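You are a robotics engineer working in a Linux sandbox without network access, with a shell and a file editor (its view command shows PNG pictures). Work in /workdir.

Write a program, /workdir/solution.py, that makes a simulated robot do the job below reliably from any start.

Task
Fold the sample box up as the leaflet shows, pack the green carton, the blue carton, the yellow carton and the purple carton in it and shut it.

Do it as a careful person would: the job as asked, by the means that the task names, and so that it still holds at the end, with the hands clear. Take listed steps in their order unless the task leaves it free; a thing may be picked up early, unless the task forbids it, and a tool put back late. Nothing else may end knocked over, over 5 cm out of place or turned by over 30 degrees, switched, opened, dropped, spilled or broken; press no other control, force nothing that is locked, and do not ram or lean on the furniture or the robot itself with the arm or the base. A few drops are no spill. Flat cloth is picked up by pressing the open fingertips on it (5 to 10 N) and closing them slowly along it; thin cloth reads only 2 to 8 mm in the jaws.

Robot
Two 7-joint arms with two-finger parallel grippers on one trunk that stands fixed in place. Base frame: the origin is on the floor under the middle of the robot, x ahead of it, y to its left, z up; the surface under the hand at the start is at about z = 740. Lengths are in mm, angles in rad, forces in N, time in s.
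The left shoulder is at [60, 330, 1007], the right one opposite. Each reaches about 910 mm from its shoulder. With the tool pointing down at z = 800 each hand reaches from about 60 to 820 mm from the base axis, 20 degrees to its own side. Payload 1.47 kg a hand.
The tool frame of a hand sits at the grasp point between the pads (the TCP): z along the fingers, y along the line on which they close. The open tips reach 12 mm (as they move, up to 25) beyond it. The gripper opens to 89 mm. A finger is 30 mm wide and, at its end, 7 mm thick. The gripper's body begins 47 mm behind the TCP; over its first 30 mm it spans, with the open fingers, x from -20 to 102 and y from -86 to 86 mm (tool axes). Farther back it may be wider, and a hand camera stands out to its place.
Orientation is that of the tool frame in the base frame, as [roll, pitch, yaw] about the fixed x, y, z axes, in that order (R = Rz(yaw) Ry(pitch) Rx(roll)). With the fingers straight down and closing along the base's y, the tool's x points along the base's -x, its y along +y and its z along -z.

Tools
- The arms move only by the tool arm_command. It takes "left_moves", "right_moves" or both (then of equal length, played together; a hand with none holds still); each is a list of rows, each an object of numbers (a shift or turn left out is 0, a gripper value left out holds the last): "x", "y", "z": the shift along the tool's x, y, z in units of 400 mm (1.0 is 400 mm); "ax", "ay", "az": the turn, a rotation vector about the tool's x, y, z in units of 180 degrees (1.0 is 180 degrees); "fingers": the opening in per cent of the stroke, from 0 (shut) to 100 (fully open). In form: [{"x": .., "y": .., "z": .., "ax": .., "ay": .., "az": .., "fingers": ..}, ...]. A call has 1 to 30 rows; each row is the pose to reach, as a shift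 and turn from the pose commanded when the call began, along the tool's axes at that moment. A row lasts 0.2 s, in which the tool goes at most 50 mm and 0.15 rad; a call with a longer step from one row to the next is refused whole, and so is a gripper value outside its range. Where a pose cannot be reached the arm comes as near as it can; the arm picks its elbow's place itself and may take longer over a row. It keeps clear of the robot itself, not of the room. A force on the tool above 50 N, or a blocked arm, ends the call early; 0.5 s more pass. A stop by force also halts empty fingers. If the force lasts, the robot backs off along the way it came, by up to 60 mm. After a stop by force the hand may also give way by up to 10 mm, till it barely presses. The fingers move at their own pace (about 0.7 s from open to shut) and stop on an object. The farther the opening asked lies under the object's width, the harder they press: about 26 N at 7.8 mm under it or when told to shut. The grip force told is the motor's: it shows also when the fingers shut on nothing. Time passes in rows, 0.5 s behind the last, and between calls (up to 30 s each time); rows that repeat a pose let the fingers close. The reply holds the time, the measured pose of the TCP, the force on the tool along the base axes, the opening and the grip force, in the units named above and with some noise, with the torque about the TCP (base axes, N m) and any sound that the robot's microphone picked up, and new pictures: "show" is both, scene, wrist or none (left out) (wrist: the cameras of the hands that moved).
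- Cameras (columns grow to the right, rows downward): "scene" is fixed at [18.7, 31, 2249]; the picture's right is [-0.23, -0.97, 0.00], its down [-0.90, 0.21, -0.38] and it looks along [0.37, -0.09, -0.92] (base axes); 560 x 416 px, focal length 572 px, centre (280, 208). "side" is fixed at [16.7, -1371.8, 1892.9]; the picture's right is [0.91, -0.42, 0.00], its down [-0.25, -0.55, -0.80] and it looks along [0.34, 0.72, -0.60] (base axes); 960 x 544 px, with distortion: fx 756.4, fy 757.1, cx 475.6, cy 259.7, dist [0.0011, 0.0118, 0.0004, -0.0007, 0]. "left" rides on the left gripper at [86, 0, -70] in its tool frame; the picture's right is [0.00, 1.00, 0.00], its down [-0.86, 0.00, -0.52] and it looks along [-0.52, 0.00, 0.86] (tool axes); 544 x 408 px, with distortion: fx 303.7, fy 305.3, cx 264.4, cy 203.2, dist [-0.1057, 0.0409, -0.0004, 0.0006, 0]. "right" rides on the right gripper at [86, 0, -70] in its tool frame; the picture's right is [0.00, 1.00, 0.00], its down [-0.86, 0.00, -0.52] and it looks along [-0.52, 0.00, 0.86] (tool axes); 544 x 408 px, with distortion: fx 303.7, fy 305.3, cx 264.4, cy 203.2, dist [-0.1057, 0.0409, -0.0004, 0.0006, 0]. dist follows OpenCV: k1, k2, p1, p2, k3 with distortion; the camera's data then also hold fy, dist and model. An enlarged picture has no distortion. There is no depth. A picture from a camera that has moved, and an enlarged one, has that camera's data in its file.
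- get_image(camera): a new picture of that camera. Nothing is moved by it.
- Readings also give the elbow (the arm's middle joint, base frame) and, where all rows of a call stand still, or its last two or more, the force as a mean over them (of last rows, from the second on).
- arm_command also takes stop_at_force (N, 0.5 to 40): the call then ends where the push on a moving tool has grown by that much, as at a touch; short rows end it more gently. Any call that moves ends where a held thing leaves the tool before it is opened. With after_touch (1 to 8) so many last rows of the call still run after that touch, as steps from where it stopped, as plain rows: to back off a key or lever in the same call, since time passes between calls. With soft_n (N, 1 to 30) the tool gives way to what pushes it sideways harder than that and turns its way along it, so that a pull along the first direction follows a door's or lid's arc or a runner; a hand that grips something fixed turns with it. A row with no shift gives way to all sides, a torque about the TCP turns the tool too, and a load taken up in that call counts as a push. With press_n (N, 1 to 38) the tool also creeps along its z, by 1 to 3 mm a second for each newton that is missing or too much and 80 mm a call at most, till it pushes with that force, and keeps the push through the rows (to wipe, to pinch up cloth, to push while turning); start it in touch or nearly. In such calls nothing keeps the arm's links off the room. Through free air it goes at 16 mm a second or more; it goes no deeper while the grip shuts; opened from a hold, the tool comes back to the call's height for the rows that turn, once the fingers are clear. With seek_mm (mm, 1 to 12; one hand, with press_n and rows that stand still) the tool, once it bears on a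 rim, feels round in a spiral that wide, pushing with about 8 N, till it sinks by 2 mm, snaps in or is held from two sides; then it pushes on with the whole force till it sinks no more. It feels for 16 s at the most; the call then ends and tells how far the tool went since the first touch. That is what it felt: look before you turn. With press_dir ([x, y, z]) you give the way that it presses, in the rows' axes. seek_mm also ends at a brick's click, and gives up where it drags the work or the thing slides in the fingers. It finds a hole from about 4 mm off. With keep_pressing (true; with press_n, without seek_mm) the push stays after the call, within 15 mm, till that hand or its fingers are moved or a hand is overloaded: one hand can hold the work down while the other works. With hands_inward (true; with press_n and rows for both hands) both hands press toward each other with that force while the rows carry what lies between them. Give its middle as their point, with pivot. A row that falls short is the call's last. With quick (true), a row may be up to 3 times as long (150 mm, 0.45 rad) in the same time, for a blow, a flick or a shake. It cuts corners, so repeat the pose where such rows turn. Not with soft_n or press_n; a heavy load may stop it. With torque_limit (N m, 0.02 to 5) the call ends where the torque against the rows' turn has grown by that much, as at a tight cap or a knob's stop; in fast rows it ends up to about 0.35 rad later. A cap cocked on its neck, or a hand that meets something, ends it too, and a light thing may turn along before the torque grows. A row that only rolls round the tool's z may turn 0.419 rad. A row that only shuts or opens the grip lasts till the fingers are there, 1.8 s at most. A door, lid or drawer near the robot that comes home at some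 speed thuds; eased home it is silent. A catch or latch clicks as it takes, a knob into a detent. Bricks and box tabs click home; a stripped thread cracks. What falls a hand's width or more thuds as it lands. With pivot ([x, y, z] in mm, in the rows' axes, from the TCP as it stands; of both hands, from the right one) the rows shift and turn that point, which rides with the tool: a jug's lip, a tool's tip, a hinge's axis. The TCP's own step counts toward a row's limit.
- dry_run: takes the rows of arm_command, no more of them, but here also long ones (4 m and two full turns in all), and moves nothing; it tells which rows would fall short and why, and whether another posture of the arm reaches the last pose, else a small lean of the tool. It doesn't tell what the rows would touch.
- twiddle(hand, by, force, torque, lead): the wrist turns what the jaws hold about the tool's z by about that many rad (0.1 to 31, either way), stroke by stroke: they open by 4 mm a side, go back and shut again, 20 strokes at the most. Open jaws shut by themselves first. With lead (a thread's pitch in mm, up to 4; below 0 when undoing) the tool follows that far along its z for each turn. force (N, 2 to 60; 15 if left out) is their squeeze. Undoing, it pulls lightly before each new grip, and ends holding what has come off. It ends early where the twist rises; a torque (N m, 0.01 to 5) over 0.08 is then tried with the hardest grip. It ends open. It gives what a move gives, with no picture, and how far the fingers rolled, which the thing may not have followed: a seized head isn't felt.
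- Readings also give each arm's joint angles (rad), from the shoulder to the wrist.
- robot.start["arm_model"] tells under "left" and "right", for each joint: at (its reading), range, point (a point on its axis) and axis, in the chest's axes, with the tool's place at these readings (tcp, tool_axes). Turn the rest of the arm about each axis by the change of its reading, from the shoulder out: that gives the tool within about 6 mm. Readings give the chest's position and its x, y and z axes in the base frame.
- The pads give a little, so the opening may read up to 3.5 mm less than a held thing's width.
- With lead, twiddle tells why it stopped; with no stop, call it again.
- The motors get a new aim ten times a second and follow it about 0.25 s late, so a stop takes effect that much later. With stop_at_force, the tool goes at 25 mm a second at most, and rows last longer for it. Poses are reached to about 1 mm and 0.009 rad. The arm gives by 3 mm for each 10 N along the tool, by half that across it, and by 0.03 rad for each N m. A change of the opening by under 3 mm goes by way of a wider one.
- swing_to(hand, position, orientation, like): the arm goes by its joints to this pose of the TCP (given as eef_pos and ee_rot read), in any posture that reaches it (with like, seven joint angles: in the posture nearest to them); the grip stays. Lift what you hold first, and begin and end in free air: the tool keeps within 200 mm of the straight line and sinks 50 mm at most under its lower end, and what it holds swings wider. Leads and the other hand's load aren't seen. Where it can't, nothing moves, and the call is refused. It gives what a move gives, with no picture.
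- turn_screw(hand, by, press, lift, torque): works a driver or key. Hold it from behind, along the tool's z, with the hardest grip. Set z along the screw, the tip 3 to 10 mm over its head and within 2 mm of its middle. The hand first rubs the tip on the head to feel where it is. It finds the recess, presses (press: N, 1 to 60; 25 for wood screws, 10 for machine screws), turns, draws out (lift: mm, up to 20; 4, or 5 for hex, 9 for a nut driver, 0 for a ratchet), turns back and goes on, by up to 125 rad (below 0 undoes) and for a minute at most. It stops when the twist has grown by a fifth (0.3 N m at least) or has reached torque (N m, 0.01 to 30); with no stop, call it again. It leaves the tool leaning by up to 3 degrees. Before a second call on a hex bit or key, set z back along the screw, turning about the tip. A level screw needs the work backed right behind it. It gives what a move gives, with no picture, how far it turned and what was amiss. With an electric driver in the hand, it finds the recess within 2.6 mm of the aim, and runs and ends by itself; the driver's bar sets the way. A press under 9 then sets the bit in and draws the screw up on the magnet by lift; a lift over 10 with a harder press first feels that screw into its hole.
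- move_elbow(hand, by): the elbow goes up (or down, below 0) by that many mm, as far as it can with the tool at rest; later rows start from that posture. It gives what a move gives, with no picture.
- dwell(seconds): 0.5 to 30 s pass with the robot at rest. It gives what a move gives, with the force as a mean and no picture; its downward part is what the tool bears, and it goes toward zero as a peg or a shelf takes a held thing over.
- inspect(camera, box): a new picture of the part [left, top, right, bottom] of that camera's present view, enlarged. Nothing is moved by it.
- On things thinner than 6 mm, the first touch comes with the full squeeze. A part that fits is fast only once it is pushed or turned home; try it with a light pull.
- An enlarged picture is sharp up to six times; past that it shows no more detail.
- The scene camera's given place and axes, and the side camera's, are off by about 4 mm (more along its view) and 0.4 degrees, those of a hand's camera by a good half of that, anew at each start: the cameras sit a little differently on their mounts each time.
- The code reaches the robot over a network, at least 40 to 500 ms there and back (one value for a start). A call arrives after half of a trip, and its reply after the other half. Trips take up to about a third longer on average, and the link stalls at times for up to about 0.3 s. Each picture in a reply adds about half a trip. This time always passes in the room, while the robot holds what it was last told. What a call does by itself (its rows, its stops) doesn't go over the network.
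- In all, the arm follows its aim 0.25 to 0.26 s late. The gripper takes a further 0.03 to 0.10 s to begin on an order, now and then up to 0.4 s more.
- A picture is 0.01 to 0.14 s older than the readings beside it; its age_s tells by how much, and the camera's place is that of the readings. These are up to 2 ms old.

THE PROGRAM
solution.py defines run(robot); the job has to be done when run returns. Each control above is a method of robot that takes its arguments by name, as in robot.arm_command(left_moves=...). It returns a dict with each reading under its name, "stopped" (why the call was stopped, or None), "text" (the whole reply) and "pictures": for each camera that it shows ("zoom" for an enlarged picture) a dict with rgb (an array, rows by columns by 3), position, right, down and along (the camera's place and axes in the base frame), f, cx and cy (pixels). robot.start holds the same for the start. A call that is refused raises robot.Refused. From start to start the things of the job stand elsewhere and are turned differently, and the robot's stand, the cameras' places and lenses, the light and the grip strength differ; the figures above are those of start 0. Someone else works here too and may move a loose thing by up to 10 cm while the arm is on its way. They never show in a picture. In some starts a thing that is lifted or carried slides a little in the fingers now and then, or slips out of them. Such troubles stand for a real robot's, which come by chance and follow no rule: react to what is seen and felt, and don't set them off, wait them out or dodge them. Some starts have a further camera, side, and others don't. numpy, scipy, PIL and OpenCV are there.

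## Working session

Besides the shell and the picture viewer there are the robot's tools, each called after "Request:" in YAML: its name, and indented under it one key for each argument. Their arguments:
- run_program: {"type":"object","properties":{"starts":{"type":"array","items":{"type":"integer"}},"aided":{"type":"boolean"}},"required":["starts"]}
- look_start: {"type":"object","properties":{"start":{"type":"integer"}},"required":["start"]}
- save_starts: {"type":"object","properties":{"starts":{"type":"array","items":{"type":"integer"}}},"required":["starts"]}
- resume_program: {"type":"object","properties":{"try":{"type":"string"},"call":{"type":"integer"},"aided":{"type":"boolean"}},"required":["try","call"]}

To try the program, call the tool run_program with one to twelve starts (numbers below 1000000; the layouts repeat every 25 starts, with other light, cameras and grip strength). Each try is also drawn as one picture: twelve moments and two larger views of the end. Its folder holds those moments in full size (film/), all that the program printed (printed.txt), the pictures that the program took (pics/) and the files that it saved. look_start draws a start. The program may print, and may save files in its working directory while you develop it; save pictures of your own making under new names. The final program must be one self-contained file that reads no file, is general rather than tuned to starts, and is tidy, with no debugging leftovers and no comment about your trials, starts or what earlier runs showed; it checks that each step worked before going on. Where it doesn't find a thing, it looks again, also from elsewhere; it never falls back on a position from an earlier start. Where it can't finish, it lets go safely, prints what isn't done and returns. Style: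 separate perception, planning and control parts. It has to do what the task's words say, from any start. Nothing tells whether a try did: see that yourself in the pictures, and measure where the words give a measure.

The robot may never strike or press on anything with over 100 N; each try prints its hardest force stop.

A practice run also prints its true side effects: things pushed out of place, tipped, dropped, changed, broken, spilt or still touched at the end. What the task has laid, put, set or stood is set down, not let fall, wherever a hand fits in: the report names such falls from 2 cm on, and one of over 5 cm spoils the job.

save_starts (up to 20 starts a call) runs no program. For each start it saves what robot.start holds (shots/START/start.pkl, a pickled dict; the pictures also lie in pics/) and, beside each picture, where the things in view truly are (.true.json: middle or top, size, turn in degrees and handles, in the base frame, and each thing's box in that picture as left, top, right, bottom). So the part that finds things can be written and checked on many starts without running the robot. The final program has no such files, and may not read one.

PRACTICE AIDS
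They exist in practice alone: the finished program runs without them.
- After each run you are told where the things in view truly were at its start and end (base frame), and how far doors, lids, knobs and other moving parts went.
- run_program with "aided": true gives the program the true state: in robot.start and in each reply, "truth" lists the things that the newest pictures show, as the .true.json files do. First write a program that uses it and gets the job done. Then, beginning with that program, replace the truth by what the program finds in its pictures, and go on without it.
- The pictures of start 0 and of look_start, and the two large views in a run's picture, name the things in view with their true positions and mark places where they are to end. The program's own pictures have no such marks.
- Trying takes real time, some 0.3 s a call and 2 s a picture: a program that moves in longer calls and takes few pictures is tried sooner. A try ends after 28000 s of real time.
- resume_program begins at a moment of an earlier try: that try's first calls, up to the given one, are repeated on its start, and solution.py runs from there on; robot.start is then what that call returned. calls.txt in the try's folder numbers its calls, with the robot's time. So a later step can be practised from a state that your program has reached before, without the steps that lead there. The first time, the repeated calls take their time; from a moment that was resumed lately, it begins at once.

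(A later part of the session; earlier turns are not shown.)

Request:
run_program:
  starts: [105,18,212,213,214,216,219,220,221,222,224,242]
  aided: true

```text
start 105: the program ran to its end; ended at 784 s after 382 calls; force stops 0; side effects: none; picture: runs/074_start105/film.png
truly, at the start (base frame, mm): sample box middle [640.0, 69.0, 742.0], turned 125.0 degrees; green carton middle [774.0, 256.0, 750.0], turned -131.0 degrees; sample box inside top [639.0, 68.0, 743.0], turned 125.0 degrees; blue carton middle [490.0, 219.0, 750.0], turned -8.0 degrees; yellow carton middle [615.0, -331.0, 750.0], turned 86.0 degrees; purple carton middle [719.0, -234.0, 750.0], turned 11.0 degrees; sample box left lid wing middle [582.0, -111.0, 742.0], turned to 0.0 degrees (shut 90.0, open 0.0); sample box right back ear middle [507.0, 128.0, 742.0], turned to 0.0 degrees (shut 90.0, open 0.0); sample box right lid wing middle [451.0, 78.0, 742.0], turned to 0.0 degrees (shut 90.0, open 0.0); sample box right side middle [569.0, 171.0, 742.0], turned to -0.0 degrees (shut 90.0, open 0.0); sample box lid flap middle [463.0, -54.0, 742.0], turned to -0.0 degrees (shut 90.0, open 0.0); sample box left back ear middle [648.0, -76.0, 742.0], turned to 0.0 degrees (shut 90.0, open 0.0); sample box lid middle [518.0, -15.0, 742.0], turned to 0.0 degrees (shut 90.0, open 0.0); green plug middle [527.0, -482.0, 746.0], turned 177.0 degrees; black plug middle [564.0, -482.0, 746.0], turned 177.0 degrees; sample box right front ear middle [633.0, 215.0, 742.0], turned to -0.0 degrees (shut 90.0, open 0.0)
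truly, at the end (base frame, mm): sample box middle [476.0, -12.0, 741.0], turned -94.0 degrees; green carton middle [507.0, 34.0, 753.0], turned 176.0 degrees; sample box inside top [477.0, -12.0, 743.0], turned -94.0 degrees; blue carton middle [459.0, 38.0, 753.0], turned 176.0 degrees; yellow carton middle [501.0, -61.0, 753.0], turned -3.0 degrees; purple carton middle [455.0, -62.0, 753.0], turned -3.0 degrees; green plug middle [527.0, -482.0, 746.0], turned 177.0 degrees; white plug middle [453.0, -494.0, 746.0], turned 177.0 degrees; black plug middle [564.0, -482.0, 746.0], turned 177.0 degrees; red plug middle [490.0, -506.0, 746.0], turned 177.0 degrees; blue plug middle [601.0, -494.0, 746.0], turned 177.0 degrees; sample box right side middle [469.0, -118.0, 759.0], turned to 90.5 degrees (shut 90.0, open 0.0); sample box right lid wing middle [474.0, -112.0, 764.0], turned to 98.0 degrees (shut 90.0, open 0.0); sample box right back ear middle [526.0, -102.0, 759.0], turned to 90.1 degrees (shut 90.0, open 0.0); sample box left side middle [482.0, 94.0, 759.0], turned to 91.0 degrees (shut 90.0, open 0.0); sample box left lid wing middle [487.0, 87.0, 764.0], turned to 101.3 degrees (shut 90.0, open 0.0)
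truly, parts that move: sample box left lid wing turns from 90 (shut) to 0 (open) degrees: 0 at the start, 0 to 172 on the way, 101.3 at the end; sample box right back ear turns from 90 (shut) to 0 (open) degrees: 0 at the start, -76.8 to 171.3 on the way, 90.1 at the end; sample box right lid wing turns from 90 (shut) to 0 (open) degrees: 0 at the start, 0 to 166.3 on the way, 98 at the end; sample box right side turns from 90 (shut) to 0 (open) degrees: -0 at the start, -0 to 159.8 on the way, 90.5 at the end; sample box lid flap turns from 90 (shut) to 0 (open) degrees: -0 at the start, -6.7 to 108.3 on the way, 85.4 at the end; sample box left back ear turns from 90 (shut) to 0 (open) degrees: 0 at the start, -74.5 to 171.5 on the way, 89.2 at the end; sample box lid turns from 90 (shut) to 0 (open) degrees: 0 at the start, -0.1 to 93.5 on the way, 93.5 at the end; sample box right front ear turns from 90 (shut) to 0 (open) degrees: -0 at the start, -76.8 to 170.6 on the way, 89.4 at the end
retry fold_side right 1 t 170.9
retry fold_back  1 t 402.3
 setback stopped in row 11 (left hand): the held thing left the tool; the commanded pose is now the measured one
retry pack green 1 t 573.6
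 setback stopped in row 9 (right hand): the held thing left the tool; the commanded pose is now the measured one
retry pack purple 1 t 683.7
The box is folded, packed and shut.

start 18: the program ran to its end; ended at 719 s after 356 calls; force stops 0; side effects: none; picture: runs/074_start18/film.png
truly, at the start (base frame, mm): sample box middle [596.0, -17.0, 742.0], turned 156.0 degrees; green carton middle [435.0, 176.0, 750.0], turned -142.0 degrees; sample box inside top [596.0, -19.0, 743.0], turned 156.0 degrees; blue carton middle [686.0, 222.0, 750.0], turned -162.0 degrees; yellow carton middle [435.0, -269.0, 750.0], turned 127.0 degrees; purple carton middle [534.0, -332.0, 750.0], turned 180.0 degrees; sample box right lid wing middle [430.0, -108.0, 742.0], turned to 0.0 degrees (shut 90.0, open 0.0); sample box lid flap middle [508.0, -214.0, 742.0], turned to -0.0 degrees (shut 90.0, open 0.0); sample box lid middle [535.0, -153.0, 742.0], turned to 0.0 degrees (shut 90.0, open 0.0); sample box right back ear middle [452.0, -36.0, 742.0], turned to 0.0 degrees (shut 90.0, open 0.0); sample box back wall middle [565.0, -87.0, 742.0], turned to -0.0 degrees (shut 90.0, open 0.0); sample box left lid wing middle [639.0, -202.0, 742.0], turned to 0.0 degrees (shut 90.0, open 0.0); sample box right side middle [483.0, 34.0, 742.0], turned to -0.0 degrees (shut 90.0, open 0.0); sample box right front ear middle [515.0, 104.0, 742.0], turned to -0.0 degrees (shut 90.0, open 0.0); sample box left back ear middle [678.0, -137.0, 742.0], turned to 0.0 degrees (shut 90.0, open 0.0); sample box left side middle [710.0, -68.0, 742.0], turned to -0.0 degrees (shut 90.0, open 0.0)
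truly, at the end (base frame, mm): sample box middle [438.0, -17.0, 741.0], turned -91.0 degrees; green carton middle [469.0, 27.0, 753.0], turned 179.0 degrees; sample box inside top [440.0, -17.0, 743.0], turned -91.0 degrees; blue carton middle [420.0, 29.0, 753.0], turned 179.0 degrees; yellow carton middle [466.0, -65.0, 753.0], turned -1.0 degrees; purple carton middle [415.0, -67.0, 753.0], turned 179.0 degrees; sample box right side middle [436.0, -124.0, 759.0], turned to 90.5 degrees (shut 90.0, open 0.0); sample box right lid wing middle [441.0, -117.0, 764.0], turned to 100.5 degrees (shut 90.0, open 0.0); sample box right back ear middle [492.0, -105.0, 759.0], turned to 90.0 degrees (shut 90.0, open 0.0); sample box left side middle [440.0, 89.0, 759.0], turned to 90.4 degrees (shut 90.0, open 0.0); sample box left lid wing middle [445.0, 83.0, 764.0], turned to 99.1 degrees (shut 90.0, open 0.0); sample box right front ear middle [380.0, -101.0, 759.0], turned to 89.4 degrees (shut 90.0, open 0.0); sample box left back ear middle [496.0, 68.0, 759.0], turned to 89.2 degrees (shut 90.0, open 0.0); green plug middle [477.0, -582.0, 746.0], turned 177.0 degrees; black plug middle [514.0, -582.0, 746.0], turned 177.0 degrees; sample box left front ear middle [384.0, 69.0, 759.0], turned to 89.4 degrees (shut 90.0, open 0.0)
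truly, parts that move: sample box right lid wing turns from 90 (shut) to 0 (open) degrees: 0 at the start, 0 to 170.6 on the way, 100.5 at the end; sample box lid flap turns from 90 (shut) to 0 (open) degrees: -0 at the start, -7.7 to 113 on the way, 84.8 at the end; sample box lid turns from 90 (shut) to 0 (open) degrees: 0 at the start, -0.1 to 94.1 on the way, 94.1 at the end; sample box right back ear turns from 90 (shut) to 0 (open) degrees: 0 at the start, -77.3 to 170.8 on the way, 90 at the end; sample box back wall turns from 90 (shut) to 0 (open) degrees: -0 at the start, -0 to 90.7 on the way, 86.4 at the end; sample box left lid wing turns from 90 (shut) to 0 (open) degrees: 0 at the start, 0 to 169.1 on the way, 99.1 at the end; sample box right side turns from 90 (shut) to 0 (open) degrees: -0 at the start, -0 to 160 on the way, 90.5 at the end; sample box right front ear turns from 90 (shut) to 0 (open) degrees: -0 at the start, -77.4 to 171.4 on the way, 89.4 at the end
 setback stopped in row 8 (left hand): the held thing left the tool; the commanded pose is now the measured one
retry lay_out  1 t 37.2
 setback stopped in row 9 (left hand): the held thing left the tool; the commanded pose is now the measured one
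retry pack blue 1 t 563.5
The box is folded, packed and shut.

start 212: the program ran to its end; ended at 741 s after 309 calls; force stops 0; side effects: none; picture: runs/074_start212/film.png
truly, at the start (base frame, mm): sample box middle [598.0, 15.0, 742.0], turned -63.0 degrees; green carton middle [563.0, 297.0, 750.0], turned 41.0 degrees; sample box inside top [600.0, 16.0, 743.0], turned -63.0 degrees; blue carton middle [785.0, 309.0, 750.0], turned -59.0 degrees; yellow carton middle [578.0, -175.0, 752.0], turned 51.0 degrees; purple carton middle [621.0, -316.0, 750.0], turned 88.0 degrees; sample box inner wall middle [493.0, -39.0, 742.0], turned to -0.0 degrees (shut 90.0, open 0.0); sample box wall top middle [511.0, -30.0, 742.0], turned to -0.0 degrees (shut 90.0, open 0.0); sample box right front ear middle [586.0, -130.0, 741.0], turned to -0.0 degrees (shut 90.0, open 0.0); sample box front wall middle [530.0, -20.0, 742.0], turned to -0.0 degrees (shut 90.0, open 0.0); sample box left front ear middle [473.0, 90.0, 741.0], turned to 0.0 degrees (shut 90.0, open 0.0); sample box left side middle [541.0, 126.0, 741.0], turned to 0.0 degrees (shut 90.0, open 0.0); sample box right side middle [655.0, -95.0, 742.0], turned to -0.0 degrees (shut 90.0, open 0.0); sample box left back ear middle [609.0, 160.0, 741.0], turned to 0.0 degrees (shut 90.0, open 0.0); sample box right back ear middle [722.0, -60.0, 742.0], turned to 0.0 degrees (shut 90.0, open 0.0); sample box left lid wing middle [680.0, 186.0, 741.0], turned to 0.0 degrees (shut 90.0, open 0.0)
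truly, at the end (base frame, mm): sample box middle [479.0, -18.0, 741.0], turned -93.0 degrees; green carton middle [513.0, 28.0, 753.0], turned -3.0 degrees; sample box inside top [481.0, -18.0, 743.0], turned -93.0 degrees; blue carton middle [462.0, 32.0, 753.0], turned -3.0 degrees; yellow carton middle [505.0, -70.0, 753.0], turned -2.0 degrees; purple carton middle [462.0, -63.0, 753.0], turned -2.0 degrees; green plug middle [527.0, -482.0, 746.0], turned 177.0 degrees; white plug middle [453.0, -494.0, 746.0], turned 177.0 degrees; black plug middle [564.0, -482.0, 746.0], turned 177.0 degrees; red plug middle [490.0, -506.0, 746.0], turned 177.0 degrees; sample box right side middle [474.0, -124.0, 759.0], turned to 91.6 degrees (shut 90.0, open 0.0); sample box right lid wing middle [479.0, -118.0, 764.0], turned to 101.8 degrees (shut 90.0, open 0.0); blue plug middle [601.0, -494.0, 746.0], turned 177.0 degrees; sample box right back ear middle [530.0, -107.0, 758.0], turned to 90.9 degrees (shut 90.0, open 0.0); sample box right front ear middle [419.0, -100.0, 758.0], turned to 89.4 degrees (shut 90.0, open 0.0); sample box left side middle [485.0, 88.0, 759.0], turned to 90.1 degrees (shut 90.0, open 0.0)
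truly, parts that move: sample box inner wall turns from 90 (shut) to 0 (open) degrees: -0 at the start, -0 to 111 on the way, 94.4 at the end; sample box wall top turns from 90 (shut) to 0 (open) degrees: -0 at the start, -0 to 98.8 on the way, 84.4 at the end; sample box right front ear turns from 90 (shut) to 0 (open) degrees: -0 at the start, -74.2 to 169.4 on the way, 89.4 at the end; sample box front wall turns from 90 (shut) to 0 (open) degrees: -0 at the start, -0 to 91.9 on the way, 89.1 at the end; sample box left front ear turns from 90 (shut) to 0 (open) degrees: 0 at the start, -77 to 170 on the way, 89.4 at the end; sample box left side turns from 90 (shut) to 0 (open) degrees: 0 at the start, 0 to 159.8 on the way, 90.1 at the end; sample box right side turns from 90 (shut) to 0 (open) degrees: -0 at the start, -0 to 159 on the way, 91.6 at the end; sample box left back ear turns from 90 (shut) to 0 (open) degrees: 0 at the start, -76.9 to 169.9 on the way, 91.1 at the end
The box is folded, packed and shut.

start 213: the program ran to its end; ended at 776 s after 346 calls; force stops 0; side effects: none; picture: runs/074_start213/film.png
truly, at the start (base frame, mm): sample box middle [554.0, 138.0, 742.0], turned 168.0 degrees; green carton middle [495.0, 354.0, 750.0], turned 74.0 degrees; sample box inside top [554.0, 136.0, 743.0], turned 168.0 degrees; blue carton middle [394.0, 305.0, 750.0], turned -140.0 degrees; yellow carton middle [467.0, -247.0, 750.0], turned 56.0 degrees; purple carton middle [345.0, -44.0, 750.0], turned 29.0 degrees; sample box lid flap middle [509.0, -73.0, 742.0], turned to -0.0 degrees (shut 90.0, open 0.0); sample box lid middle [523.0, -7.0, 742.0], turned to 0.0 degrees (shut 90.0, open 0.0); sample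 box right lid wing middle [410.0, 15.0, 742.0], turned to 0.0 degrees (shut 90.0, open 0.0); sample box back wall middle [538.0, 63.0, 742.0], turned to -0.0 degrees (shut 90.0, open 0.0); sample box right back ear middle [417.0, 90.0, 742.0], turned to 0.0 degrees (shut 90.0, open 0.0); sample box left lid wing middle [634.0, -34.0, 742.0], turned to 0.0 degrees (shut 90.0, open 0.0); sample box right side middle [433.0, 164.0, 742.0], turned to -0.0 degrees (shut 90.0, open 0.0); sample box right front ear middle [449.0, 239.0, 742.0], turned to -0.0 degrees (shut 90.0, open 0.0); sample box left back ear middle [659.0, 37.0, 742.0], turned to 0.0 degrees (shut 90.0, open 0.0); sample box left side middle [676.0, 112.0, 742.0], turned to -0.0 degrees (shut 90.0, open 0.0)
truly, at the end (base frame, mm): sample box middle [398.0, -21.0, 741.0], turned -93.0 degrees; green carton middle [426.0, 25.0, 753.0], turned -4.0 degrees; sample box inside top [400.0, -21.0, 743.0], turned -93.0 degrees; blue carton middle [380.0, 28.0, 753.0], turned 176.0 degrees; yellow carton middle [422.0, -67.0, 753.0], turned -4.0 degrees; purple carton middle [377.0, -65.0, 753.0], turned -3.0 degrees; black plug middle [464.0, -482.0, 746.0], turned 177.0 degrees; green plug middle [427.0, -482.0, 746.0], turned 177.0 degrees; blue plug middle [501.0, -494.0, 746.0], turned 177.0 degrees; yellow plug middle [538.0, -506.0, 746.0], turned 177.0 degrees; red plug middle [390.0, -506.0, 746.0], turned 177.0 degrees; sample box right back ear middle [448.0, -110.0, 759.0], turned to 92.2 degrees (shut 90.0, open 0.0); sample box right side middle [392.0, -127.0, 759.0], turned to 90.2 degrees (shut 90.0, open 0.0); sample box right lid wing middle [397.0, -120.0, 764.0], turned to 101.5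 degrees (shut 90.0, open 0.0); white plug middle [353.0, -494.0, 746.0], turned 177.0 degrees; sample box left side middle [404.0, 86.0, 759.0], turned to 90.2 degrees (shut 90.0, open 0.0)
truly, parts that move: sample box lid flap turns from 90 (shut) to 0 (open) degrees: -0 at the start, -12.2 to 118.5 on the way, 84.9 at the end; sample box lid turns from 90 (shut) to 0 (open) degrees: 0 at the start, -0.2 to 94.1 on the way, 94.1 at the end; sample box right lid wing turns from 90 (shut) to 0 (open) degrees: 0 at the start, 0 to 171.8 on the way, 101.5 at the end; sample box back wall turns from 90 (shut) to 0 (open) degrees: -0 at the start, -0 to 90.8 on the way, 86.5 at the end; sample box right back ear turns from 90 (shut) to 0 (open) degrees: 0 at the start, -77 to 169 on the way, 92.2 at the end; sample box left lid wing turns from 90 (shut) to 0 (open) degrees: 0 at the start, 0 to 170.1 on the way, 100.4 at the end; sample box right side turns from 90 (shut) to 0 (open) degrees: -0 at the start, -0.1 to 159.8 on the way, 90.2 at the end; sample box right front ear turns from 90 (shut) to 0 (open) degrees: -0 at the start, -77 to 169.5 on the way, 89.4 at the end
The box is folded, packed and shut.

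start 214: the program ran to its end; ended at 721 s after 335 calls; force stops 0; side effects: none; picture: runs/074_start214/film.png
truly, at the start (base frame, mm): sample box middle [503.0, 1.0, 742.0], turned 17.0 degrees; green carton middle [297.0, 118.0, 750.0], turned -18.0 degrees; sample box inside top [502.0, 3.0, 743.0], turned 17.0 degrees; blue carton middle [359.0, 295.0, 750.0], turned -152.0 degrees; yellow carton middle [551.0, -182.0, 750.0], turned -78.0 degrees; purple carton middle [383.0, -237.0, 750.0], turned -25.0 degrees; sample box inner wall middle [538.0, -111.0, 742.0], turned to 0.0 degrees (shut 90.0, open 0.0); sample box wall top middle [532.0, -92.0, 742.0], turned to 0.0 degrees (shut 90.0, open 0.0); sample box front wall middle [526.0, -72.0, 742.0], turned to -0.0 degrees (shut 90.0, open 0.0); sample box left front ear middle [407.0, -109.0, 742.0], turned to -0.0 degrees (shut 90.0, open 0.0); sample box right front ear middle [644.0, -36.0, 742.0], turned to -0.0 degrees (shut 90.0, open 0.0); sample box left lid wing middle [349.0, 111.0, 742.0], turned to 0.0 degrees (shut 90.0, open 0.0); yellow plug middle [488.0, -456.0, 746.0], turned 177.0 degrees; blue plug middle [451.0, -444.0, 746.0], turned 177.0 degrees; black plug middle [414.0, -432.0, 746.0], turned 177.0 degrees; sample box lid middle [459.0, 143.0, 742.0], turned to 0.0 degrees (shut 90.0, open 0.0)
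truly, at the end (base frame, mm): sample box middle [361.0, -18.0, 741.0], turned -92.0 degrees; green carton middle [387.0, 31.0, 753.0], turned 178.0 degrees; sample box inside top [363.0, -18.0, 743.0], turned -92.0 degrees; blue carton middle [345.0, 30.0, 753.0], turned 178.0 degrees; yellow carton middle [383.0, -67.0, 753.0], turned 178.0 degrees; purple carton middle [337.0, -63.0, 753.0], turned 178.0 degrees; blue plug middle [451.0, -444.0, 746.0], turned 177.0 degrees; yellow plug middle [488.0, -456.0, 746.0], turned 177.0 degrees; black plug middle [414.0, -432.0, 746.0], turned 177.0 degrees; green plug middle [377.0, -432.0, 746.0], turned 177.0 degrees; red plug middle [340.0, -456.0, 746.0], turned 177.0 degrees; white plug middle [303.0, -444.0, 746.0], turned 177.0 degrees; sample box right back ear middle [413.0, -106.0, 759.0], turned to 90.2 degrees (shut 90.0, open 0.0); sample box right lid wing middle [362.0, -118.0, 765.0], turned to 101.6 degrees (shut 90.0, open 0.0); sample box right side middle [357.0, -124.0, 759.0], turned to 90.1 degrees (shut 90.0, open 0.0); sample box left side middle [365.0, 88.0, 759.0], turned to 90.2 degrees (shut 90.0, open 0.0)
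truly, parts that move: sample box inner wall turns from 90 (shut) to 0 (open) degrees: 0 at the start, -0.1 to 111.2 on the way, 92.5 at the end; sample box wall top turns from 90 (shut) to 0 (open) degrees: 0 at the start, -0.1 to 98.5 on the way, 86.3 at the end; sample box front wall turns from 90 (shut) to 0 (open) degrees: -0 at the start, -0 to 91.9 on the way, 89.1 at the end; sample box left front ear turns from 90 (shut) to 0 (open) degrees: -0 at the start, -76 to 170.2 on the way, 89.4 at the end; sample box right front ear turns from 90 (shut) to 0 (open) degrees: -0 at the start, -76.1 to 172 on the way, 89.4 at the end; sample box left lid wing turns from 90 (shut) to 0 (open) degrees: 0 at the start, 0 to 169.1 on the way, 99.7 at the end; sample box lid turns from 90 (shut) to 0 (open) degrees: 0 at the start, -0.2 to 93.1 on the way, 93.1 at the end; sample box left side turns from 90 (shut) to 0 (open) degrees: -0 at the start, -0 to 159.5 on the way, 90.2 at the end
The box is folded, packed and shut.

start 216: the program ran to its end; ended at 742 s after 318 calls; force stops 0; side effects: none; picture: runs/074_start216/film.png
truly, at the start (base frame, mm): sample box middle [479.0, -120.0, 741.0], turned -55.0 degrees; green carton middle [387.0, 188.0, 750.0], turned 95.0 degrees; sample box inside top [480.0, -119.0, 743.0], turned -55.0 degrees; blue carton middle [503.0, 171.0, 750.0], turned -22.0 degrees; yellow carton middle [570.0, -396.0, 750.0], turned 98.0 degrees; purple carton middle [563.0, -309.0, 750.0], turned -22.0 degrees; sample box right front ear middle [487.0, -265.0, 741.0], turned to 0.0 degrees (shut 90.0, open 0.0); sample box right side middle [550.0, -222.0, 741.0], turned to 0.0 degrees (shut 90.0,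 open 0.0); sample box left back ear middle [471.0, 25.0, 741.0], turned to 0.0 degrees (shut 90.0, open 0.0); sample box right back ear middle [612.0, -178.0, 741.0], turned to 0.0 degrees (shut 90.0, open 0.0); sample box left lid wing middle [537.0, 60.0, 741.0], turned to 0.0 degrees (shut 90.0, open 0.0); sample box left side middle [408.0, -18.0, 741.0], turned to 0.0 degrees (shut 90.0, open 0.0); sample box front wall middle [416.0, -164.0, 741.0], turned to -0.0 degrees (shut 90.0, open 0.0); sample box wall top middle [399.0, -176.0, 741.0], turned to -0.0 degrees (shut 90.0, open 0.0); sample box inner wall middle [382.0, -187.0, 741.0], turned to 0.0 degrees (shut 90.0, open 0.0); sample box right lid wing middle [668.0, -128.0, 741.0], turned to 0.0 degrees (shut 90.0, open 0.0)
truly, at the end (base frame, mm): sample box middle [399.0, -16.0, 741.0], turned -92.0 degrees; green carton middle [429.0, 29.0, 753.0], turned -2.0 degrees; sample box inside top [401.0, -16.0, 743.0], turned -92.0 degrees; blue carton middle [383.0, 31.0, 753.0], turned 178.0 degrees; yellow carton middle [424.0, -65.0, 753.0], turned -2.0 degrees; purple carton middle [377.0, -67.0, 753.0], turned -2.0 degrees; sample box right side middle [395.0, -123.0, 759.0], turned to 90.6 degrees (shut 90.0, open 0.0); sample box right lid wing middle [400.0, -116.0, 764.0], turned to 101.6 degrees (shut 90.0, open 0.0); sample box right back ear middle [451.0, -105.0, 759.0], turned to 92.1 degrees (shut 90.0, open 0.0); sample box left side middle [403.0, 90.0, 759.0], turned to 90.4 degrees (shut 90.0, open 0.0); sample box left lid wing middle [408.0, 83.0, 764.0], turned to 101.2 degrees (shut 90.0, open 0.0); sample box left back ear middle [459.0, 68.0, 759.0], turned to 89.2 degrees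 (shut 90.0, open 0.0); black plug middle [464.0, -582.0, 746.0], turned 177.0 degrees; green plug middle [427.0, -582.0, 746.0], turned 177.0 degrees; sample box right front ear middle [340.0, -99.0, 759.0], turned to 89.4 degrees (shut 90.0, open 0.0); blue plug middle [501.0, -594.0, 746.0], turned 177.0 degrees
truly, parts that move: sample box right front ear turns from 90 (shut) to 0 (open) degrees: 0 at the start, -77.3 to 171.8 on the way, 89.4 at the end; sample box right side turns from 90 (shut) to 0 (open) degrees: 0 at the start, 0 to 159.9 on the way, 90.6 at the end; sample box left back ear turns from 90 (shut) to 0 (open) degrees: 0 at the start, -76 to 168.9 on the way, 89.2 at the end; sample box right back ear turns from 90 (shut) to 0 (open) degrees: 0 at the start, -77.3 to 172 on the way, 92.1 at the end; sample box left lid wing turns from 90 (shut) to 0 (open) degrees: 0 at the start, 0 to 172 on the way, 101.2 at the end; sample box left side turns from 90 (shut) to 0 (open) degrees: 0 at the start, -0.1 to 159.5 on the way, 90.4 at the end; sample box front wall turns from 90 (shut) to 0 (open) degrees: -0 at the start, -0 to 91.9 on the way, 89.1 at the end; sample box wall top turns from 90 (shut) to 0 (open) degrees: -0 at the start, -0.1 to 98.5 on the way, 88.3 at the end
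The box is folded, packed and shut.

start 219: the program ran to its end; ended at 813 s after 333 calls; force stops 0; side effects: none; picture: runs/074_start219/film.png
truly, at the start (base frame, mm): sample box middle [646.0, 81.0, 742.0], turned 170.0 degrees; green carton middle [508.0, 365.0, 750.0], turned 177.0 degrees; sample box inside top [645.0, 79.0, 743.0], turned 170.0 degrees; blue carton middle [625.0, 368.0, 750.0], turned 72.0 degrees; yellow carton middle [552.0, -177.0, 750.0], turned 107.0 degrees; purple carton middle [657.0, -252.0, 750.0], turned -46.0 degrees; sample box right lid wing middle [507.0, -48.0, 742.0], turned to 0.0 degrees (shut 90.0, open 0.0); sample box right back ear middle [511.0, 27.0, 742.0], turned to 0.0 degrees (shut 90.0, open 0.0); sample box lid flap middle [609.0, -132.0, 742.0], turned to -0.0 degrees (shut 90.0, open 0.0); sample box lid middle [620.0, -65.0, 742.0], turned to 0.0 degrees (shut 90.0, open 0.0); sample box right front ear middle [537.0, 178.0, 742.0], turned to -0.0 degrees (shut 90.0, open 0.0); sample box back wall middle [633.0, 5.0, 742.0], turned to -0.0 degrees (shut 90.0, open 0.0); sample box right side middle [523.0, 102.0, 742.0], turned to -0.0 degrees (shut 90.0, open 0.0); sample box left lid wing middle [733.0, -87.0, 742.0], turned to 0.0 degrees (shut 90.0, open 0.0); sample box inner wall middle [666.0, 197.0, 742.0], turned to 0.0 degrees (shut 90.0, open 0.0); sample box wall top middle [663.0, 177.0, 742.0], turned to 0.0 degrees (shut 90.0, open 0.0)
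truly, at the end (base frame, mm): sample box middle [478.0, -19.0, 741.0], turned -93.0 degrees; green carton middle [508.0, 27.0, 753.0], turned 177.0 degrees; sample box inside top [480.0, -19.0, 743.0], turned -93.0 degrees; blue carton middle [461.0, 28.0, 753.0], turned -3.0 degrees; yellow carton middle [503.0, -68.0, 753.0], turned -2.0 degrees; purple carton middle [456.0, -67.0, 753.0], turned 178.0 degrees; green plug middle [527.0, -432.0, 746.0], turned 177.0 degrees; white plug middle [453.0, -444.0, 746.0], turned 177.0 degrees; black plug middle [564.0, -432.0, 746.0], turned 177.0 degrees; red plug middle [490.0, -456.0, 746.0], turned 177.0 degrees; blue plug middle [601.0, -444.0, 746.0], turned 177.0 degrees; sample box right side middle [473.0, -125.0, 759.0], turned to 91.0 degrees (shut 90.0, open 0.0); sample box right lid wing middle [478.0, -119.0, 763.0], turned to 99.2 degrees (shut 90.0, open 0.0); yellow plug middle [638.0, -456.0, 746.0], turned 177.0 degrees; sample box right back ear middle [529.0, -107.0, 758.0], turned to 91.1 degrees (shut 90.0, open 0.0); sample box right front ear middle [418.0, -101.0, 758.0], turned to 89.4 degrees (shut 90.0, open 0.0)
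truly, parts that move: sample box right lid wing turns from 90 (shut) to 0 (open) degrees: 0 at the start, 0 to 167.9 on the way, 99.2 at the end; sample box right back ear turns from 90 (shut) to 0 (open) degrees: 0 at the start, -73.8 to 171.2 on the way, 91.1 at the end; sample box lid flap turns from 90 (shut) to 0 (open) degrees: -0 at the start, -9 to 111 on the way, 84.8 at the end; sample box lid turns from 90 (shut) to 0 (open) degrees: 0 at the start, -0.1 to 94.2 on the way, 94.2 at the end; sample box right front ear turns from 90 (shut) to 0 (open) degrees: -0 at the start, -73.8 to 172 on the way, 89.4 at the end; sample box back wall turns from 90 (shut) to 0 (open) degrees: -0 at the start, -0 to 90.8 on the way, 86.5 at the end; sample box right side turns from 90 (shut) to 0 (open) degrees: -0 at the start, -0 to 158.8 on the way, 91 at the end; sample box left lid wing turns from 90 (shut) to 0 (open) degrees: 0 at the start, 0 to 169.9 on the way, 100.5 at the end
 setback the carton is not in the fingers
retry pack blue 1 t 616.1
The box is folded, packed and shut.

start 220: the program ran to its end; ended at 796 s after 332 calls; force stops 0; side effects: none; picture: runs/074_start220/film.png
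truly, at the start (base frame, mm): sample box middle [504.0, -45.0, 742.0], turned 56.0 degrees; green carton middle [655.0, 122.0, 750.0], turned 86.0 degrees; sample box inside top [503.0, -44.0, 743.0], turned 56.0 degrees; blue carton middle [480.0, 220.0, 750.0], turned -27.0 degrees; yellow carton middle [498.0, -388.0, 750.0], turned 92.0 degrees; purple carton middle [668.0, -326.0, 750.0], turned 54.0 degrees; sample box left side middle [435.0, -148.0, 742.0], turned to -0.0 degrees (shut 90.0, open 0.0); sample box left front ear middle [499.0, -191.0, 742.0], turned to -0.0 degrees (shut 90.0, open 0.0); sample box lid middle [381.0, 37.0, 742.0], turned to 0.0 degrees (shut 90.0, open 0.0); sample box lid flap middle [326.0, 75.0, 742.0], turned to -0.0 degrees (shut 90.0, open 0.0); sample box right lid wing middle [443.0, 134.0, 742.0], turned to 0.0 degrees (shut 90.0, open 0.0); sample box left back ear middle [372.0, -106.0, 742.0], turned to 0.0 degrees (shut 90.0, open 0.0); sample box back wall middle [441.0, -2.0, 742.0], turned to -0.0 degrees (shut 90.0, open 0.0); sample box right back ear middle [510.0, 100.0, 742.0], turned to 0.0 degrees (shut 90.0, open 0.0); sample box left lid wing middle [316.0, -56.0, 742.0], turned to 0.0 degrees (shut 90.0, open 0.0); sample box right side middle [574.0, 58.0, 742.0], turned to -0.0 degrees (shut 90.0, open 0.0)
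truly, at the end (base frame, mm): sample box middle [398.0, -18.0, 741.0], turned -92.0 degrees; green carton middle [427.0, 28.0, 753.0], turned -2.0 degrees; sample box inside top [399.0, -18.0, 743.0], turned -92.0 degrees; blue carton middle [378.0, 30.0, 753.0], turned 178.0 degrees; yellow carton middle [422.0, -66.0, 753.0], turned -2.0 degrees; purple carton middle [374.0, -65.0, 753.0], turned -2.0 degrees; sample box right lid wing middle [398.0, -118.0, 765.0], turned to 100.3 degrees (shut 90.0, open 0.0); sample box right side middle [393.0, -124.0, 759.0], turned to 90.6 degrees (shut 90.0, open 0.0); sample box right back ear middle [450.0, -106.0, 759.0], turned to 91.0 degrees (shut 90.0, open 0.0); sample box left side middle [402.0, 88.0, 759.0], turned to 90.3 degrees (shut 90.0, open 0.0); sample box left lid wing middle [406.0, 81.0, 765.0], turned to 100.9 degrees (shut 90.0, open 0.0); black plug middle [464.0, -582.0, 746.0], turned 177.0 degrees; sample box left back ear middle [457.0, 66.0, 759.0], turned to 89.2 degrees (shut 90.0, open 0.0); green plug middle [427.0, -582.0, 746.0], turned 177.0 degrees; sample box right front ear middle [338.0, -101.0, 759.0], turned to 89.4 degrees (shut 90.0, open 0.0); blue plug middle [501.0, -594.0, 746.0], turned 177.0 degrees
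truly, parts that move: sample box left side turns from 90 (shut) to 0 (open) degrees: -0 at the start, -0.1 to 159.5 on the way, 90.3 at the end; sample box left front ear turns from 90 (shut) to 0 (open) degrees: -0 at the start, -75.9 to 172 on the way, 89.4 at the end; sample box lid turns from 90 (shut) to 0 (open) degrees: 0 at the start, -0.2 to 92.4 on the way, 92.4 at the end; sample box lid flap turns from 90 (shut) to 0 (open) degrees: -0 at the start, -12.9 to 113.3 on the way, 86.2 at the end; sample box right lid wing turns from 90 (shut) to 0 (open) degrees: 0 at the start, 0 to 169.6 on the way, 100.3 at the end; sample box left back ear turns from 90 (shut) to 0 (open) degrees: 0 at the start, -75.9 to 172 on the way, 89.2 at the end; sample box back wall turns from 90 (shut) to 0 (open) degrees: -0 at the start, -0 to 90.8 on the way, 86.2 at the end; sample box right back ear turns from 90 (shut) to 0 (open) degrees: 0 at the start, -77 to 170.4 on the way, 91 at the end
The box is folded, packed and shut.

start 221: the program ran to its end; ended at 714 s after 303 calls; force stops 0; side effects: none; picture: runs/074_start221/film.png
truly, at the start (base frame, mm): sample box middle [392.0, 76.0, 742.0], turned 161.0 degrees; green carton middle [610.0, 322.0, 750.0], turned -50.0 degrees; sample box inside top [392.0, 75.0, 743.0], turned 161.0 degrees; blue carton middle [366.0, 302.0, 750.0], turned -175.0 degrees; yellow carton middle [521.0, -268.0, 750.0], turned -91.0 degrees; purple carton middle [319.0, -286.0, 750.0], turned -29.0 degrees; sample box left lid wing middle [453.0, -103.0, 742.0], turned to 0.0 degrees (shut 90.0, open 0.0); sample box left back ear middle [486.0, -35.0, 742.0], turned to 0.0 degrees (shut 90.0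, open 0.0); sample box lid middle [345.0, -64.0, 742.0], turned to 0.0 degrees (shut 90.0, open 0.0); sample box lid flap middle [324.0, -128.0, 742.0], turned to -0.0 degrees (shut 90.0, open 0.0); sample box inner wall middle [430.0, 188.0, 742.0], turned to 0.0 degrees (shut 90.0, open 0.0); sample box back wall middle [368.0, 3.0, 742.0], turned to -0.0 degrees (shut 90.0, open 0.0); sample box wall top middle [424.0, 169.0, 742.0], turned to 0.0 degrees (shut 90.0, open 0.0); sample box front wall middle [417.0, 149.0, 742.0], turned to -0.0 degrees (shut 90.0, open 0.0); sample box left side middle [510.0, 37.0, 742.0], turned to -0.0 degrees (shut 90.0, open 0.0); sample box right front ear middle [300.0, 189.0, 742.0], turned to -0.0 degrees (shut 90.0, open 0.0)
truly, at the end (base frame, mm): sample box middle [309.0, -22.0, 741.0], turned -92.0 degrees; green carton middle [340.0, 26.0, 753.0], turned 177.0 degrees; sample box inside top [311.0, -22.0, 743.0], turned -92.0 degrees; blue carton middle [291.0, 26.0, 753.0], turned 177.0 degrees; yellow carton middle [335.0, -68.0, 753.0], turned 178.0 degrees; purple carton middle [290.0, -69.0, 753.0], turned 178.0 degrees; yellow plug middle [438.0, -506.0, 746.0], turned 177.0 degrees; blue plug middle [401.0, -494.0, 746.0], turned 177.0 degrees; black plug middle [364.0, -482.0, 746.0], turned 177.0 degrees; green plug middle [327.0, -482.0, 746.0], turned 177.0 degrees; sample box right back ear middle [361.0, -111.0, 759.0], turned to 90.6 degrees (shut 90.0, open 0.0); sample box right lid wing middle [310.0, -122.0, 763.0], turned to 101.8 degrees (shut 90.0, open 0.0); sample box right side middle [305.0, -129.0, 759.0], turned to 90.2 degrees (shut 90.0, open 0.0); red plug middle [290.0, -506.0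, 746.0], turned 177.0 degrees; sample box left back ear middle [369.0, 62.0, 759.0], turned to 89.2 degrees (shut 90.0, open 0.0); white plug middle [253.0, -494.0, 746.0], turned 177.0 degrees
truly, parts that move: sample box left lid wing turns from 90 (shut) to 0 (open) degrees: 0 at the start, 0 to 172 on the way, 101.2 at the end; sample box left back ear turns from 90 (shut) to 0 (open) degrees: 0 at the start, -77 to 171.1 on the way, 89.2 at the end; sample box lid turns from 90 (shut) to 0 (open) degrees: 0 at the start, -0.1 to 94.3 on the way, 94.3 at the end; sample box lid flap turns from 90 (shut) to 0 (open) degrees: -0 at the start, -9.3 to 114.5 on the way, 84.7 at the end; sample box inner wall turns from 90 (shut) to 0 (open) degrees: 0 at the start, -0.1 to 111.1 on the way, 88.9 at the end; sample box back wall turns from 90 (shut) to 0 (open) degrees: -0 at the start, -0 to 90.7 on the way, 86.5 at the end; sample box wall top turns from 90 (shut) to 0 (open) degrees: 0 at the start, -0.1 to 98.5 on the way, 90 at the end; sample box front wall turns from 90 (shut) to 0 (open) degrees: -0 at the start, -0 to 91.9 on the way, 89.1 at the end
The box is folded, packed and shut.

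start 222: the program ran to its end; ended at 791 s after 340 calls; force stops 0; side effects: none; picture: runs/074_start222/film.png
truly, at the start (base frame, mm): sample box middle [421.0, 93.0, 742.0], turned -75.0 degrees; green carton middle [387.0, 315.0, 750.0], turned 5.0 degrees; sample box inside top [423.0, 94.0, 743.0], turned -75.0 degrees; blue carton middle [470.0, 280.0, 750.0], turned 55.0 degrees; yellow carton middle [484.0, -247.0, 750.0], turned 114.0 degrees; purple carton middle [696.0, -115.0, 750.0], turned -73.0 degrees; sample box right side middle [455.0, -26.0, 742.0], turned to -0.0 degrees (shut 90.0, open 0.0); sample box right front ear middle [380.0, -46.0, 742.0], turned to -0.0 degrees (shut 90.0, open 0.0); sample box right back ear middle [528.0, -6.0, 742.0], turned to 0.0 degrees (shut 90.0, open 0.0); sample box left back ear middle [462.0, 233.0, 742.0], turned to 0.0 degrees (shut 90.0, open 0.0); sample box left side middle [388.0, 213.0, 742.0], turned to -0.0 degrees (shut 90.0, open 0.0); sample box left lid wing middle [536.0, 244.0, 742.0], turned to 0.0 degrees (shut 90.0, open 0.0); sample box left front ear middle [314.0, 192.0, 742.0], turned to -0.0 degrees (shut 90.0, open 0.0); sample box right lid wing middle [597.0, 23.0, 742.0], turned to 0.0 degrees (shut 90.0, open 0.0); sample box front wall middle [347.0, 73.0, 742.0], turned to -0.0 degrees (shut 90.0, open 0.0); sample box wall top middle [327.0, 67.0, 742.0], turned to 0.0 degrees (shut 90.0, open 0.0)
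truly, at the end (base frame, mm): sample box middle [398.0, -20.0, 741.0], turned -93.0 degrees; green carton middle [427.0, 26.0, 753.0], turned -3.0 degrees; sample box inside top [399.0, -21.0, 743.0], turned -93.0 degrees; blue carton middle [381.0, 29.0, 753.0], turned -3.0 degrees; yellow carton middle [423.0, -68.0, 753.0], turned -3.0 degrees; purple carton middle [374.0, -68.0, 753.0], turned 177.0 degrees; black plug middle [464.0, -482.0, 746.0], turned 177.0 degrees; green plug middle [427.0, -482.0, 746.0], turned 177.0 degrees; blue plug middle [501.0, -494.0, 746.0], turned 177.0 degrees; yellow plug middle [538.0, -506.0, 746.0], turned 177.0 degrees; red plug middle [390.0, -506.0, 746.0], turned 177.0 degrees; sample box right back ear middle [447.0, -110.0, 759.0], turned to 92.1 degrees (shut 90.0, open 0.0); sample box right lid wing middle [397.0, -120.0, 764.0], turned to 100.0 degrees (shut 90.0, open 0.0); sample box right side middle [391.0, -127.0, 759.0], turned to 90.1 degrees (shut 90.0, open 0.0); white plug middle [353.0, -494.0, 746.0], turned 177.0 degrees; sample box left side middle [404.0, 86.0, 759.0], turned to 90.5 degrees (shut 90.0, open 0.0)
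truly, parts that move: sample box right side turns from 90 (shut) to 0 (open) degrees: -0 at the start, -0 to 159.7 on the way, 90.1 at the end; sample box right front ear turns from 90 (shut) to 0 (open) degrees: -0 at the start, -76.6 to 170.4 on the way, 89.4 at the end; sample box right back ear turns from 90 (shut) to 0 (open) degrees: 0 at the start, -76.6 to 168.7 on the way, 92.1 at the end; sample box left back ear turns from 90 (shut) to 0 (open) degrees: 0 at the start, -76 to 171.6 on the way, 89.2 at the end; sample box left side turns from 90 (shut) to 0 (open) degrees: -0 at the start, -0.1 to 159.5 on the way, 90.5 at the end; sample box left lid wing turns from 90 (shut) to 0 (open) degrees: 0 at the start, 0 to 168.4 on the way, 99.4 at the end; sample box left front ear turns from 90 (shut) to 0 (open) degrees: -0 at the start, -76.1 to 171.7 on the way, 89.4 at the end; sample box right lid wing turns from 90 (shut) to 0 (open) degrees: 0 at the start, 0 to 169.2 on the way, 100 at the end
The box is folded, packed and shut.

start 224: the program ran to its end; ended at 719 s after 330 calls; force stops 0; side effects: none; picture: runs/074_start224/film.png
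truly, at the start (base frame, mm): sample box middle [558.0, -20.0, 742.0], turned -81.0 degrees; green carton middle [674.0, 197.0, 750.0], turned 159.0 degrees; sample box inside top [560.0, -20.0, 743.0], turned -81.0 degrees; blue carton middle [772.0, 156.0, 750.0], turned -33.0 degrees; yellow carton middle [475.0, -242.0, 750.0], turned 95.0 degrees; purple carton middle [620.0, -279.0, 750.0], turned 35.0 degrees; sample box left front ear middle [464.0, 91.0, 742.0], turned to -0.0 degrees (shut 90.0, open 0.0); sample box left side middle [540.0, 103.0, 742.0], turned to -0.0 degrees (shut 90.0, open 0.0); sample box wall top middle [462.0, -35.0, 742.0], turned to 0.0 degrees (shut 90.0, open 0.0); sample box front wall middle [483.0, -31.0, 742.0], turned to -0.0 degrees (shut 90.0, open 0.0); sample box left back ear middle [615.0, 114.0, 742.0], turned to 0.0 degrees (shut 90.0, open 0.0); sample box inner wall middle [442.0, -38.0, 742.0], turned to 0.0 degrees (shut 90.0, open 0.0); sample box right front ear middle [501.0, -154.0, 742.0], turned to -0.0 degrees (shut 90.0, open 0.0); sample box right side middle [577.0, -143.0, 742.0], turned to -0.0 degrees (shut 90.0, open 0.0); sample box back wall middle [634.0, -8.0, 742.0], turned to -0.0 degrees (shut 90.0, open 0.0); sample box left lid wing middle [690.0, 116.0, 742.0], turned to 0.0 degrees (shut 90.0, open 0.0)
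truly, at the end (base frame, mm): sample box middle [476.0, -20.0, 741.0], turned -94.0 degrees; green carton middle [506.0, 24.0, 753.0], turned -4.0 degrees; sample box inside top [478.0, -21.0, 743.0], turned -94.0 degrees; blue carton middle [459.0, 28.0, 753.0], turned 177.0 degrees; yellow carton middle [500.0, -70.0, 753.0], turned -3.0 degrees; purple carton middle [453.0, -66.0, 753.0], turned -3.0 degrees; sample box right side middle [469.0, -127.0, 759.0], turned to 90.6 degrees (shut 90.0, open 0.0); sample box right lid wing middle [475.0, -120.0, 763.0], turned to 101.2 degrees (shut 90.0, open 0.0); green plug middle [527.0, -532.0, 746.0], turned 177.0 degrees; sample box right back ear middle [526.0, -110.0, 759.0], turned to 90.0 degrees (shut 90.0, open 0.0); black plug middle [564.0, -532.0, 746.0], turned 177.0 degrees; white plug middle [453.0, -544.0, 746.0], turned 177.0 degrees; red plug middle [490.0, -556.0, 746.0], turned 177.0 degrees; sample box right front ear middle [415.0, -102.0, 759.0], turned to 89.4 degrees (shut 90.0, open 0.0); sample box left side middle [482.0, 86.0, 759.0], turned to 90.2 degrees (shut 90.0, open 0.0); sample box left lid wing middle [487.0, 79.0, 763.0], turned to 99.8 degrees (shut 90.0, open 0.0)
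truly, parts that move: sample box left front ear turns from 90 (shut) to 0 (open) degrees: -0 at the start, -76.6 to 170.5 on the way, 89.4 at the end; sample box left side turns from 90 (shut) to 0 (open) degrees: -0 at the start, -0 to 159.7 on the way, 90.2 at the end; sample box wall top turns from 90 (shut) to 0 (open) degrees: 0 at the start, -0.5 to 98.5 on the way, 87 at the end; sample box front wall turns from 90 (shut) to 0 (open) degrees: -0 at the start, -0 to 91.9 on the way, 89.1 at the end; sample box left back ear turns from 90 (shut) to 0 (open) degrees: 0 at the start, -76.5 to 170.6 on the way, 89.2 at the end; sample box inner wall turns from 90 (shut) to 0 (open) degrees: 0 at the start, -0.2 to 111.1 on the way, 91.8 at the end; sample box right front ear turns from 90 (shut) to 0 (open) degrees: -0 at the start, -76 to 170 on the way, 89.4 at the end; sample box right side turns from 90 (shut) to 0 (open) degrees: -0 at the start, -0 to 159.5 on the way, 90.6 at the end
The box is folded, packed and shut.

start 242: the program ran to its end; ended at 742 s after 352 calls; force stops 0; side effects: none; picture: runs/074_start242/film.png
truly, at the start (base frame, mm): sample box middle [469.0, -56.0, 742.0], turned -154.0 degrees; green carton middle [437.0, 207.0, 750.0], turned 157.0 degrees; sample box inside top [469.0, -58.0, 743.0], turned -154.0 degrees; blue carton middle [610.0, 133.0, 750.0], turned -146.0 degrees; yellow carton middle [620.0, -317.0, 750.0], turned -130.0 degrees; purple carton middle [656.0, 7.0, 750.0], turned 36.0 degrees; sample box left front ear middle [546.0, 67.0, 742.0], turned to -0.0 degrees (shut 90.0, open 0.0); sample box inner wall middle [416.0, 49.0, 742.0], turned to 0.0 degrees (shut 90.0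, open 0.0); sample box wall top middle [425.0, 31.0, 742.0], turned to 0.0 degrees (shut 90.0, open 0.0); sample box front wall middle [435.0, 12.0, 742.0], turned to -0.0 degrees (shut 90.0, open 0.0); sample box right back ear middle [391.0, -179.0, 742.0], turned to 0.0 degrees (shut 90.0, open 0.0); sample box right lid wing middle [432.0, -242.0, 742.0], turned to 0.0 degrees (shut 90.0, open 0.0); sample box right side middle [357.0, -111.0, 742.0], turned to -0.0 degrees (shut 90.0, open 0.0); sample box left side middle [580.0, -2.0, 742.0], turned to -0.0 degrees (shut 90.0, open 0.0); sample box back wall middle [503.0, -125.0, 742.0], turned to -0.0 degrees (shut 90.0, open 0.0); sample box lid middle [534.0, -189.0, 742.0], turned to 0.0 degrees (shut 90.0, open 0.0)
truly, at the end (base frame, mm): sample box middle [404.0, -16.0, 741.0], turned -92.0 degrees; green carton middle [432.0, 30.0, 753.0], turned -2.0 degrees; sample box inside top [405.0, -16.0, 743.0], turned -92.0 degrees; blue carton middle [387.0, 32.0, 753.0], turned 177.0 degrees; yellow carton middle [430.0, -65.0, 753.0], turned 178.0 degrees; purple carton middle [380.0, -62.0, 753.0], turned -2.0 degrees; sample box right side middle [399.0, -123.0, 759.0], turned to 90.0 degrees (shut 90.0, open 0.0); sample box right lid wing middle [405.0, -116.0, 764.0], turned to 101.4 degrees (shut 90.0, open 0.0); sample box right back ear middle [455.0, -105.0, 759.0], turned to 91.8 degrees (shut 90.0, open 0.0); sample box left side middle [408.0, 90.0, 759.0], turned to 90.5 degrees (shut 90.0, open 0.0); sample box left lid wing middle [413.0, 83.0, 764.0], turned to 100.0 degrees (shut 90.0, open 0.0); sample box left back ear middle [463.0, 67.0, 759.0], turned to 89.2 degrees (shut 90.0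, open 0.0); black plug middle [464.0, -582.0, 746.0], turned 177.0 degrees; green plug middle [427.0, -582.0, 746.0], turned 177.0 degrees; sample box right front ear middle [344.0, -99.0, 759.0], turned to 89.4 degrees (shut 90.0, open 0.0); blue plug middle [501.0, -594.0, 746.0], turned 177.0 degrees
truly, parts that move: sample box left front ear turns from 90 (shut) to 0 (open) degrees: -0 at the start, -76.4 to 172 on the way, 89.4 at the end; sample box inner wall turns from 90 (shut) to 0 (open) degrees: 0 at the start, -0.6 to 111.2 on the way, 88.4 at the end; sample box wall top turns from 90 (shut) to 0 (open) degrees: 0 at the start, 0 to 98.5 on the way, 90.4 at the end; sample box front wall turns from 90 (shut) to 0 (open) degrees: -0 at the start, -0.1 to 92 on the way, 89.1 at the end; sample box right back ear turns from 90 (shut) to 0 (open) degrees: 0 at the start, -76 to 170.1 on the way, 91.8 at the end; sample box right lid wing turns from 90 (shut) to 0 (open) degrees: 0 at the start, 0 to 171.9 on the way, 101.4 at the end; sample box right side turns from 90 (shut) to 0 (open) degrees: -0 at the start, -0.1 to 159.6 on the way, 90 at the end; sample box left side turns from 90 (shut) to 0 (open) degrees: -0 at the start, -0 to 159.7 on the way, 90.5 at the end
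The box is folded, packed and shut.
```

```bash
cd /workdir; cat dev/b.sh; sh dev/b.sh final; grep -nE "hooks|rec\.pkl|open\(|truth|log\(" solution.py | head; wc solution.py; python3 -c "import ast;ast.parse(open('solution.py').read());print('ok')"
```

```text
# usage: b.sh [final | STOP_AT MAX_TRIES]
cd /workdir; cat dev/p[1-6]_*.py > solution.py
if [ "$1" != final ]; then cat dev/hooks.py >> solution.py; echo "STOP_AT='$1'; MAX_TRIES=${2:-3}" >> solution.py; fi
python3 -m py_compile solution.py
204:# Colours are log(R/G) and log(B/G), taken against the bench mat in the same picture.
239:        logs, burnt = np.log(rgb + 12), ramp(rgb[..., 1:].min(2), 244, 252)
 1825 10577 89990 solution.py
ok
```

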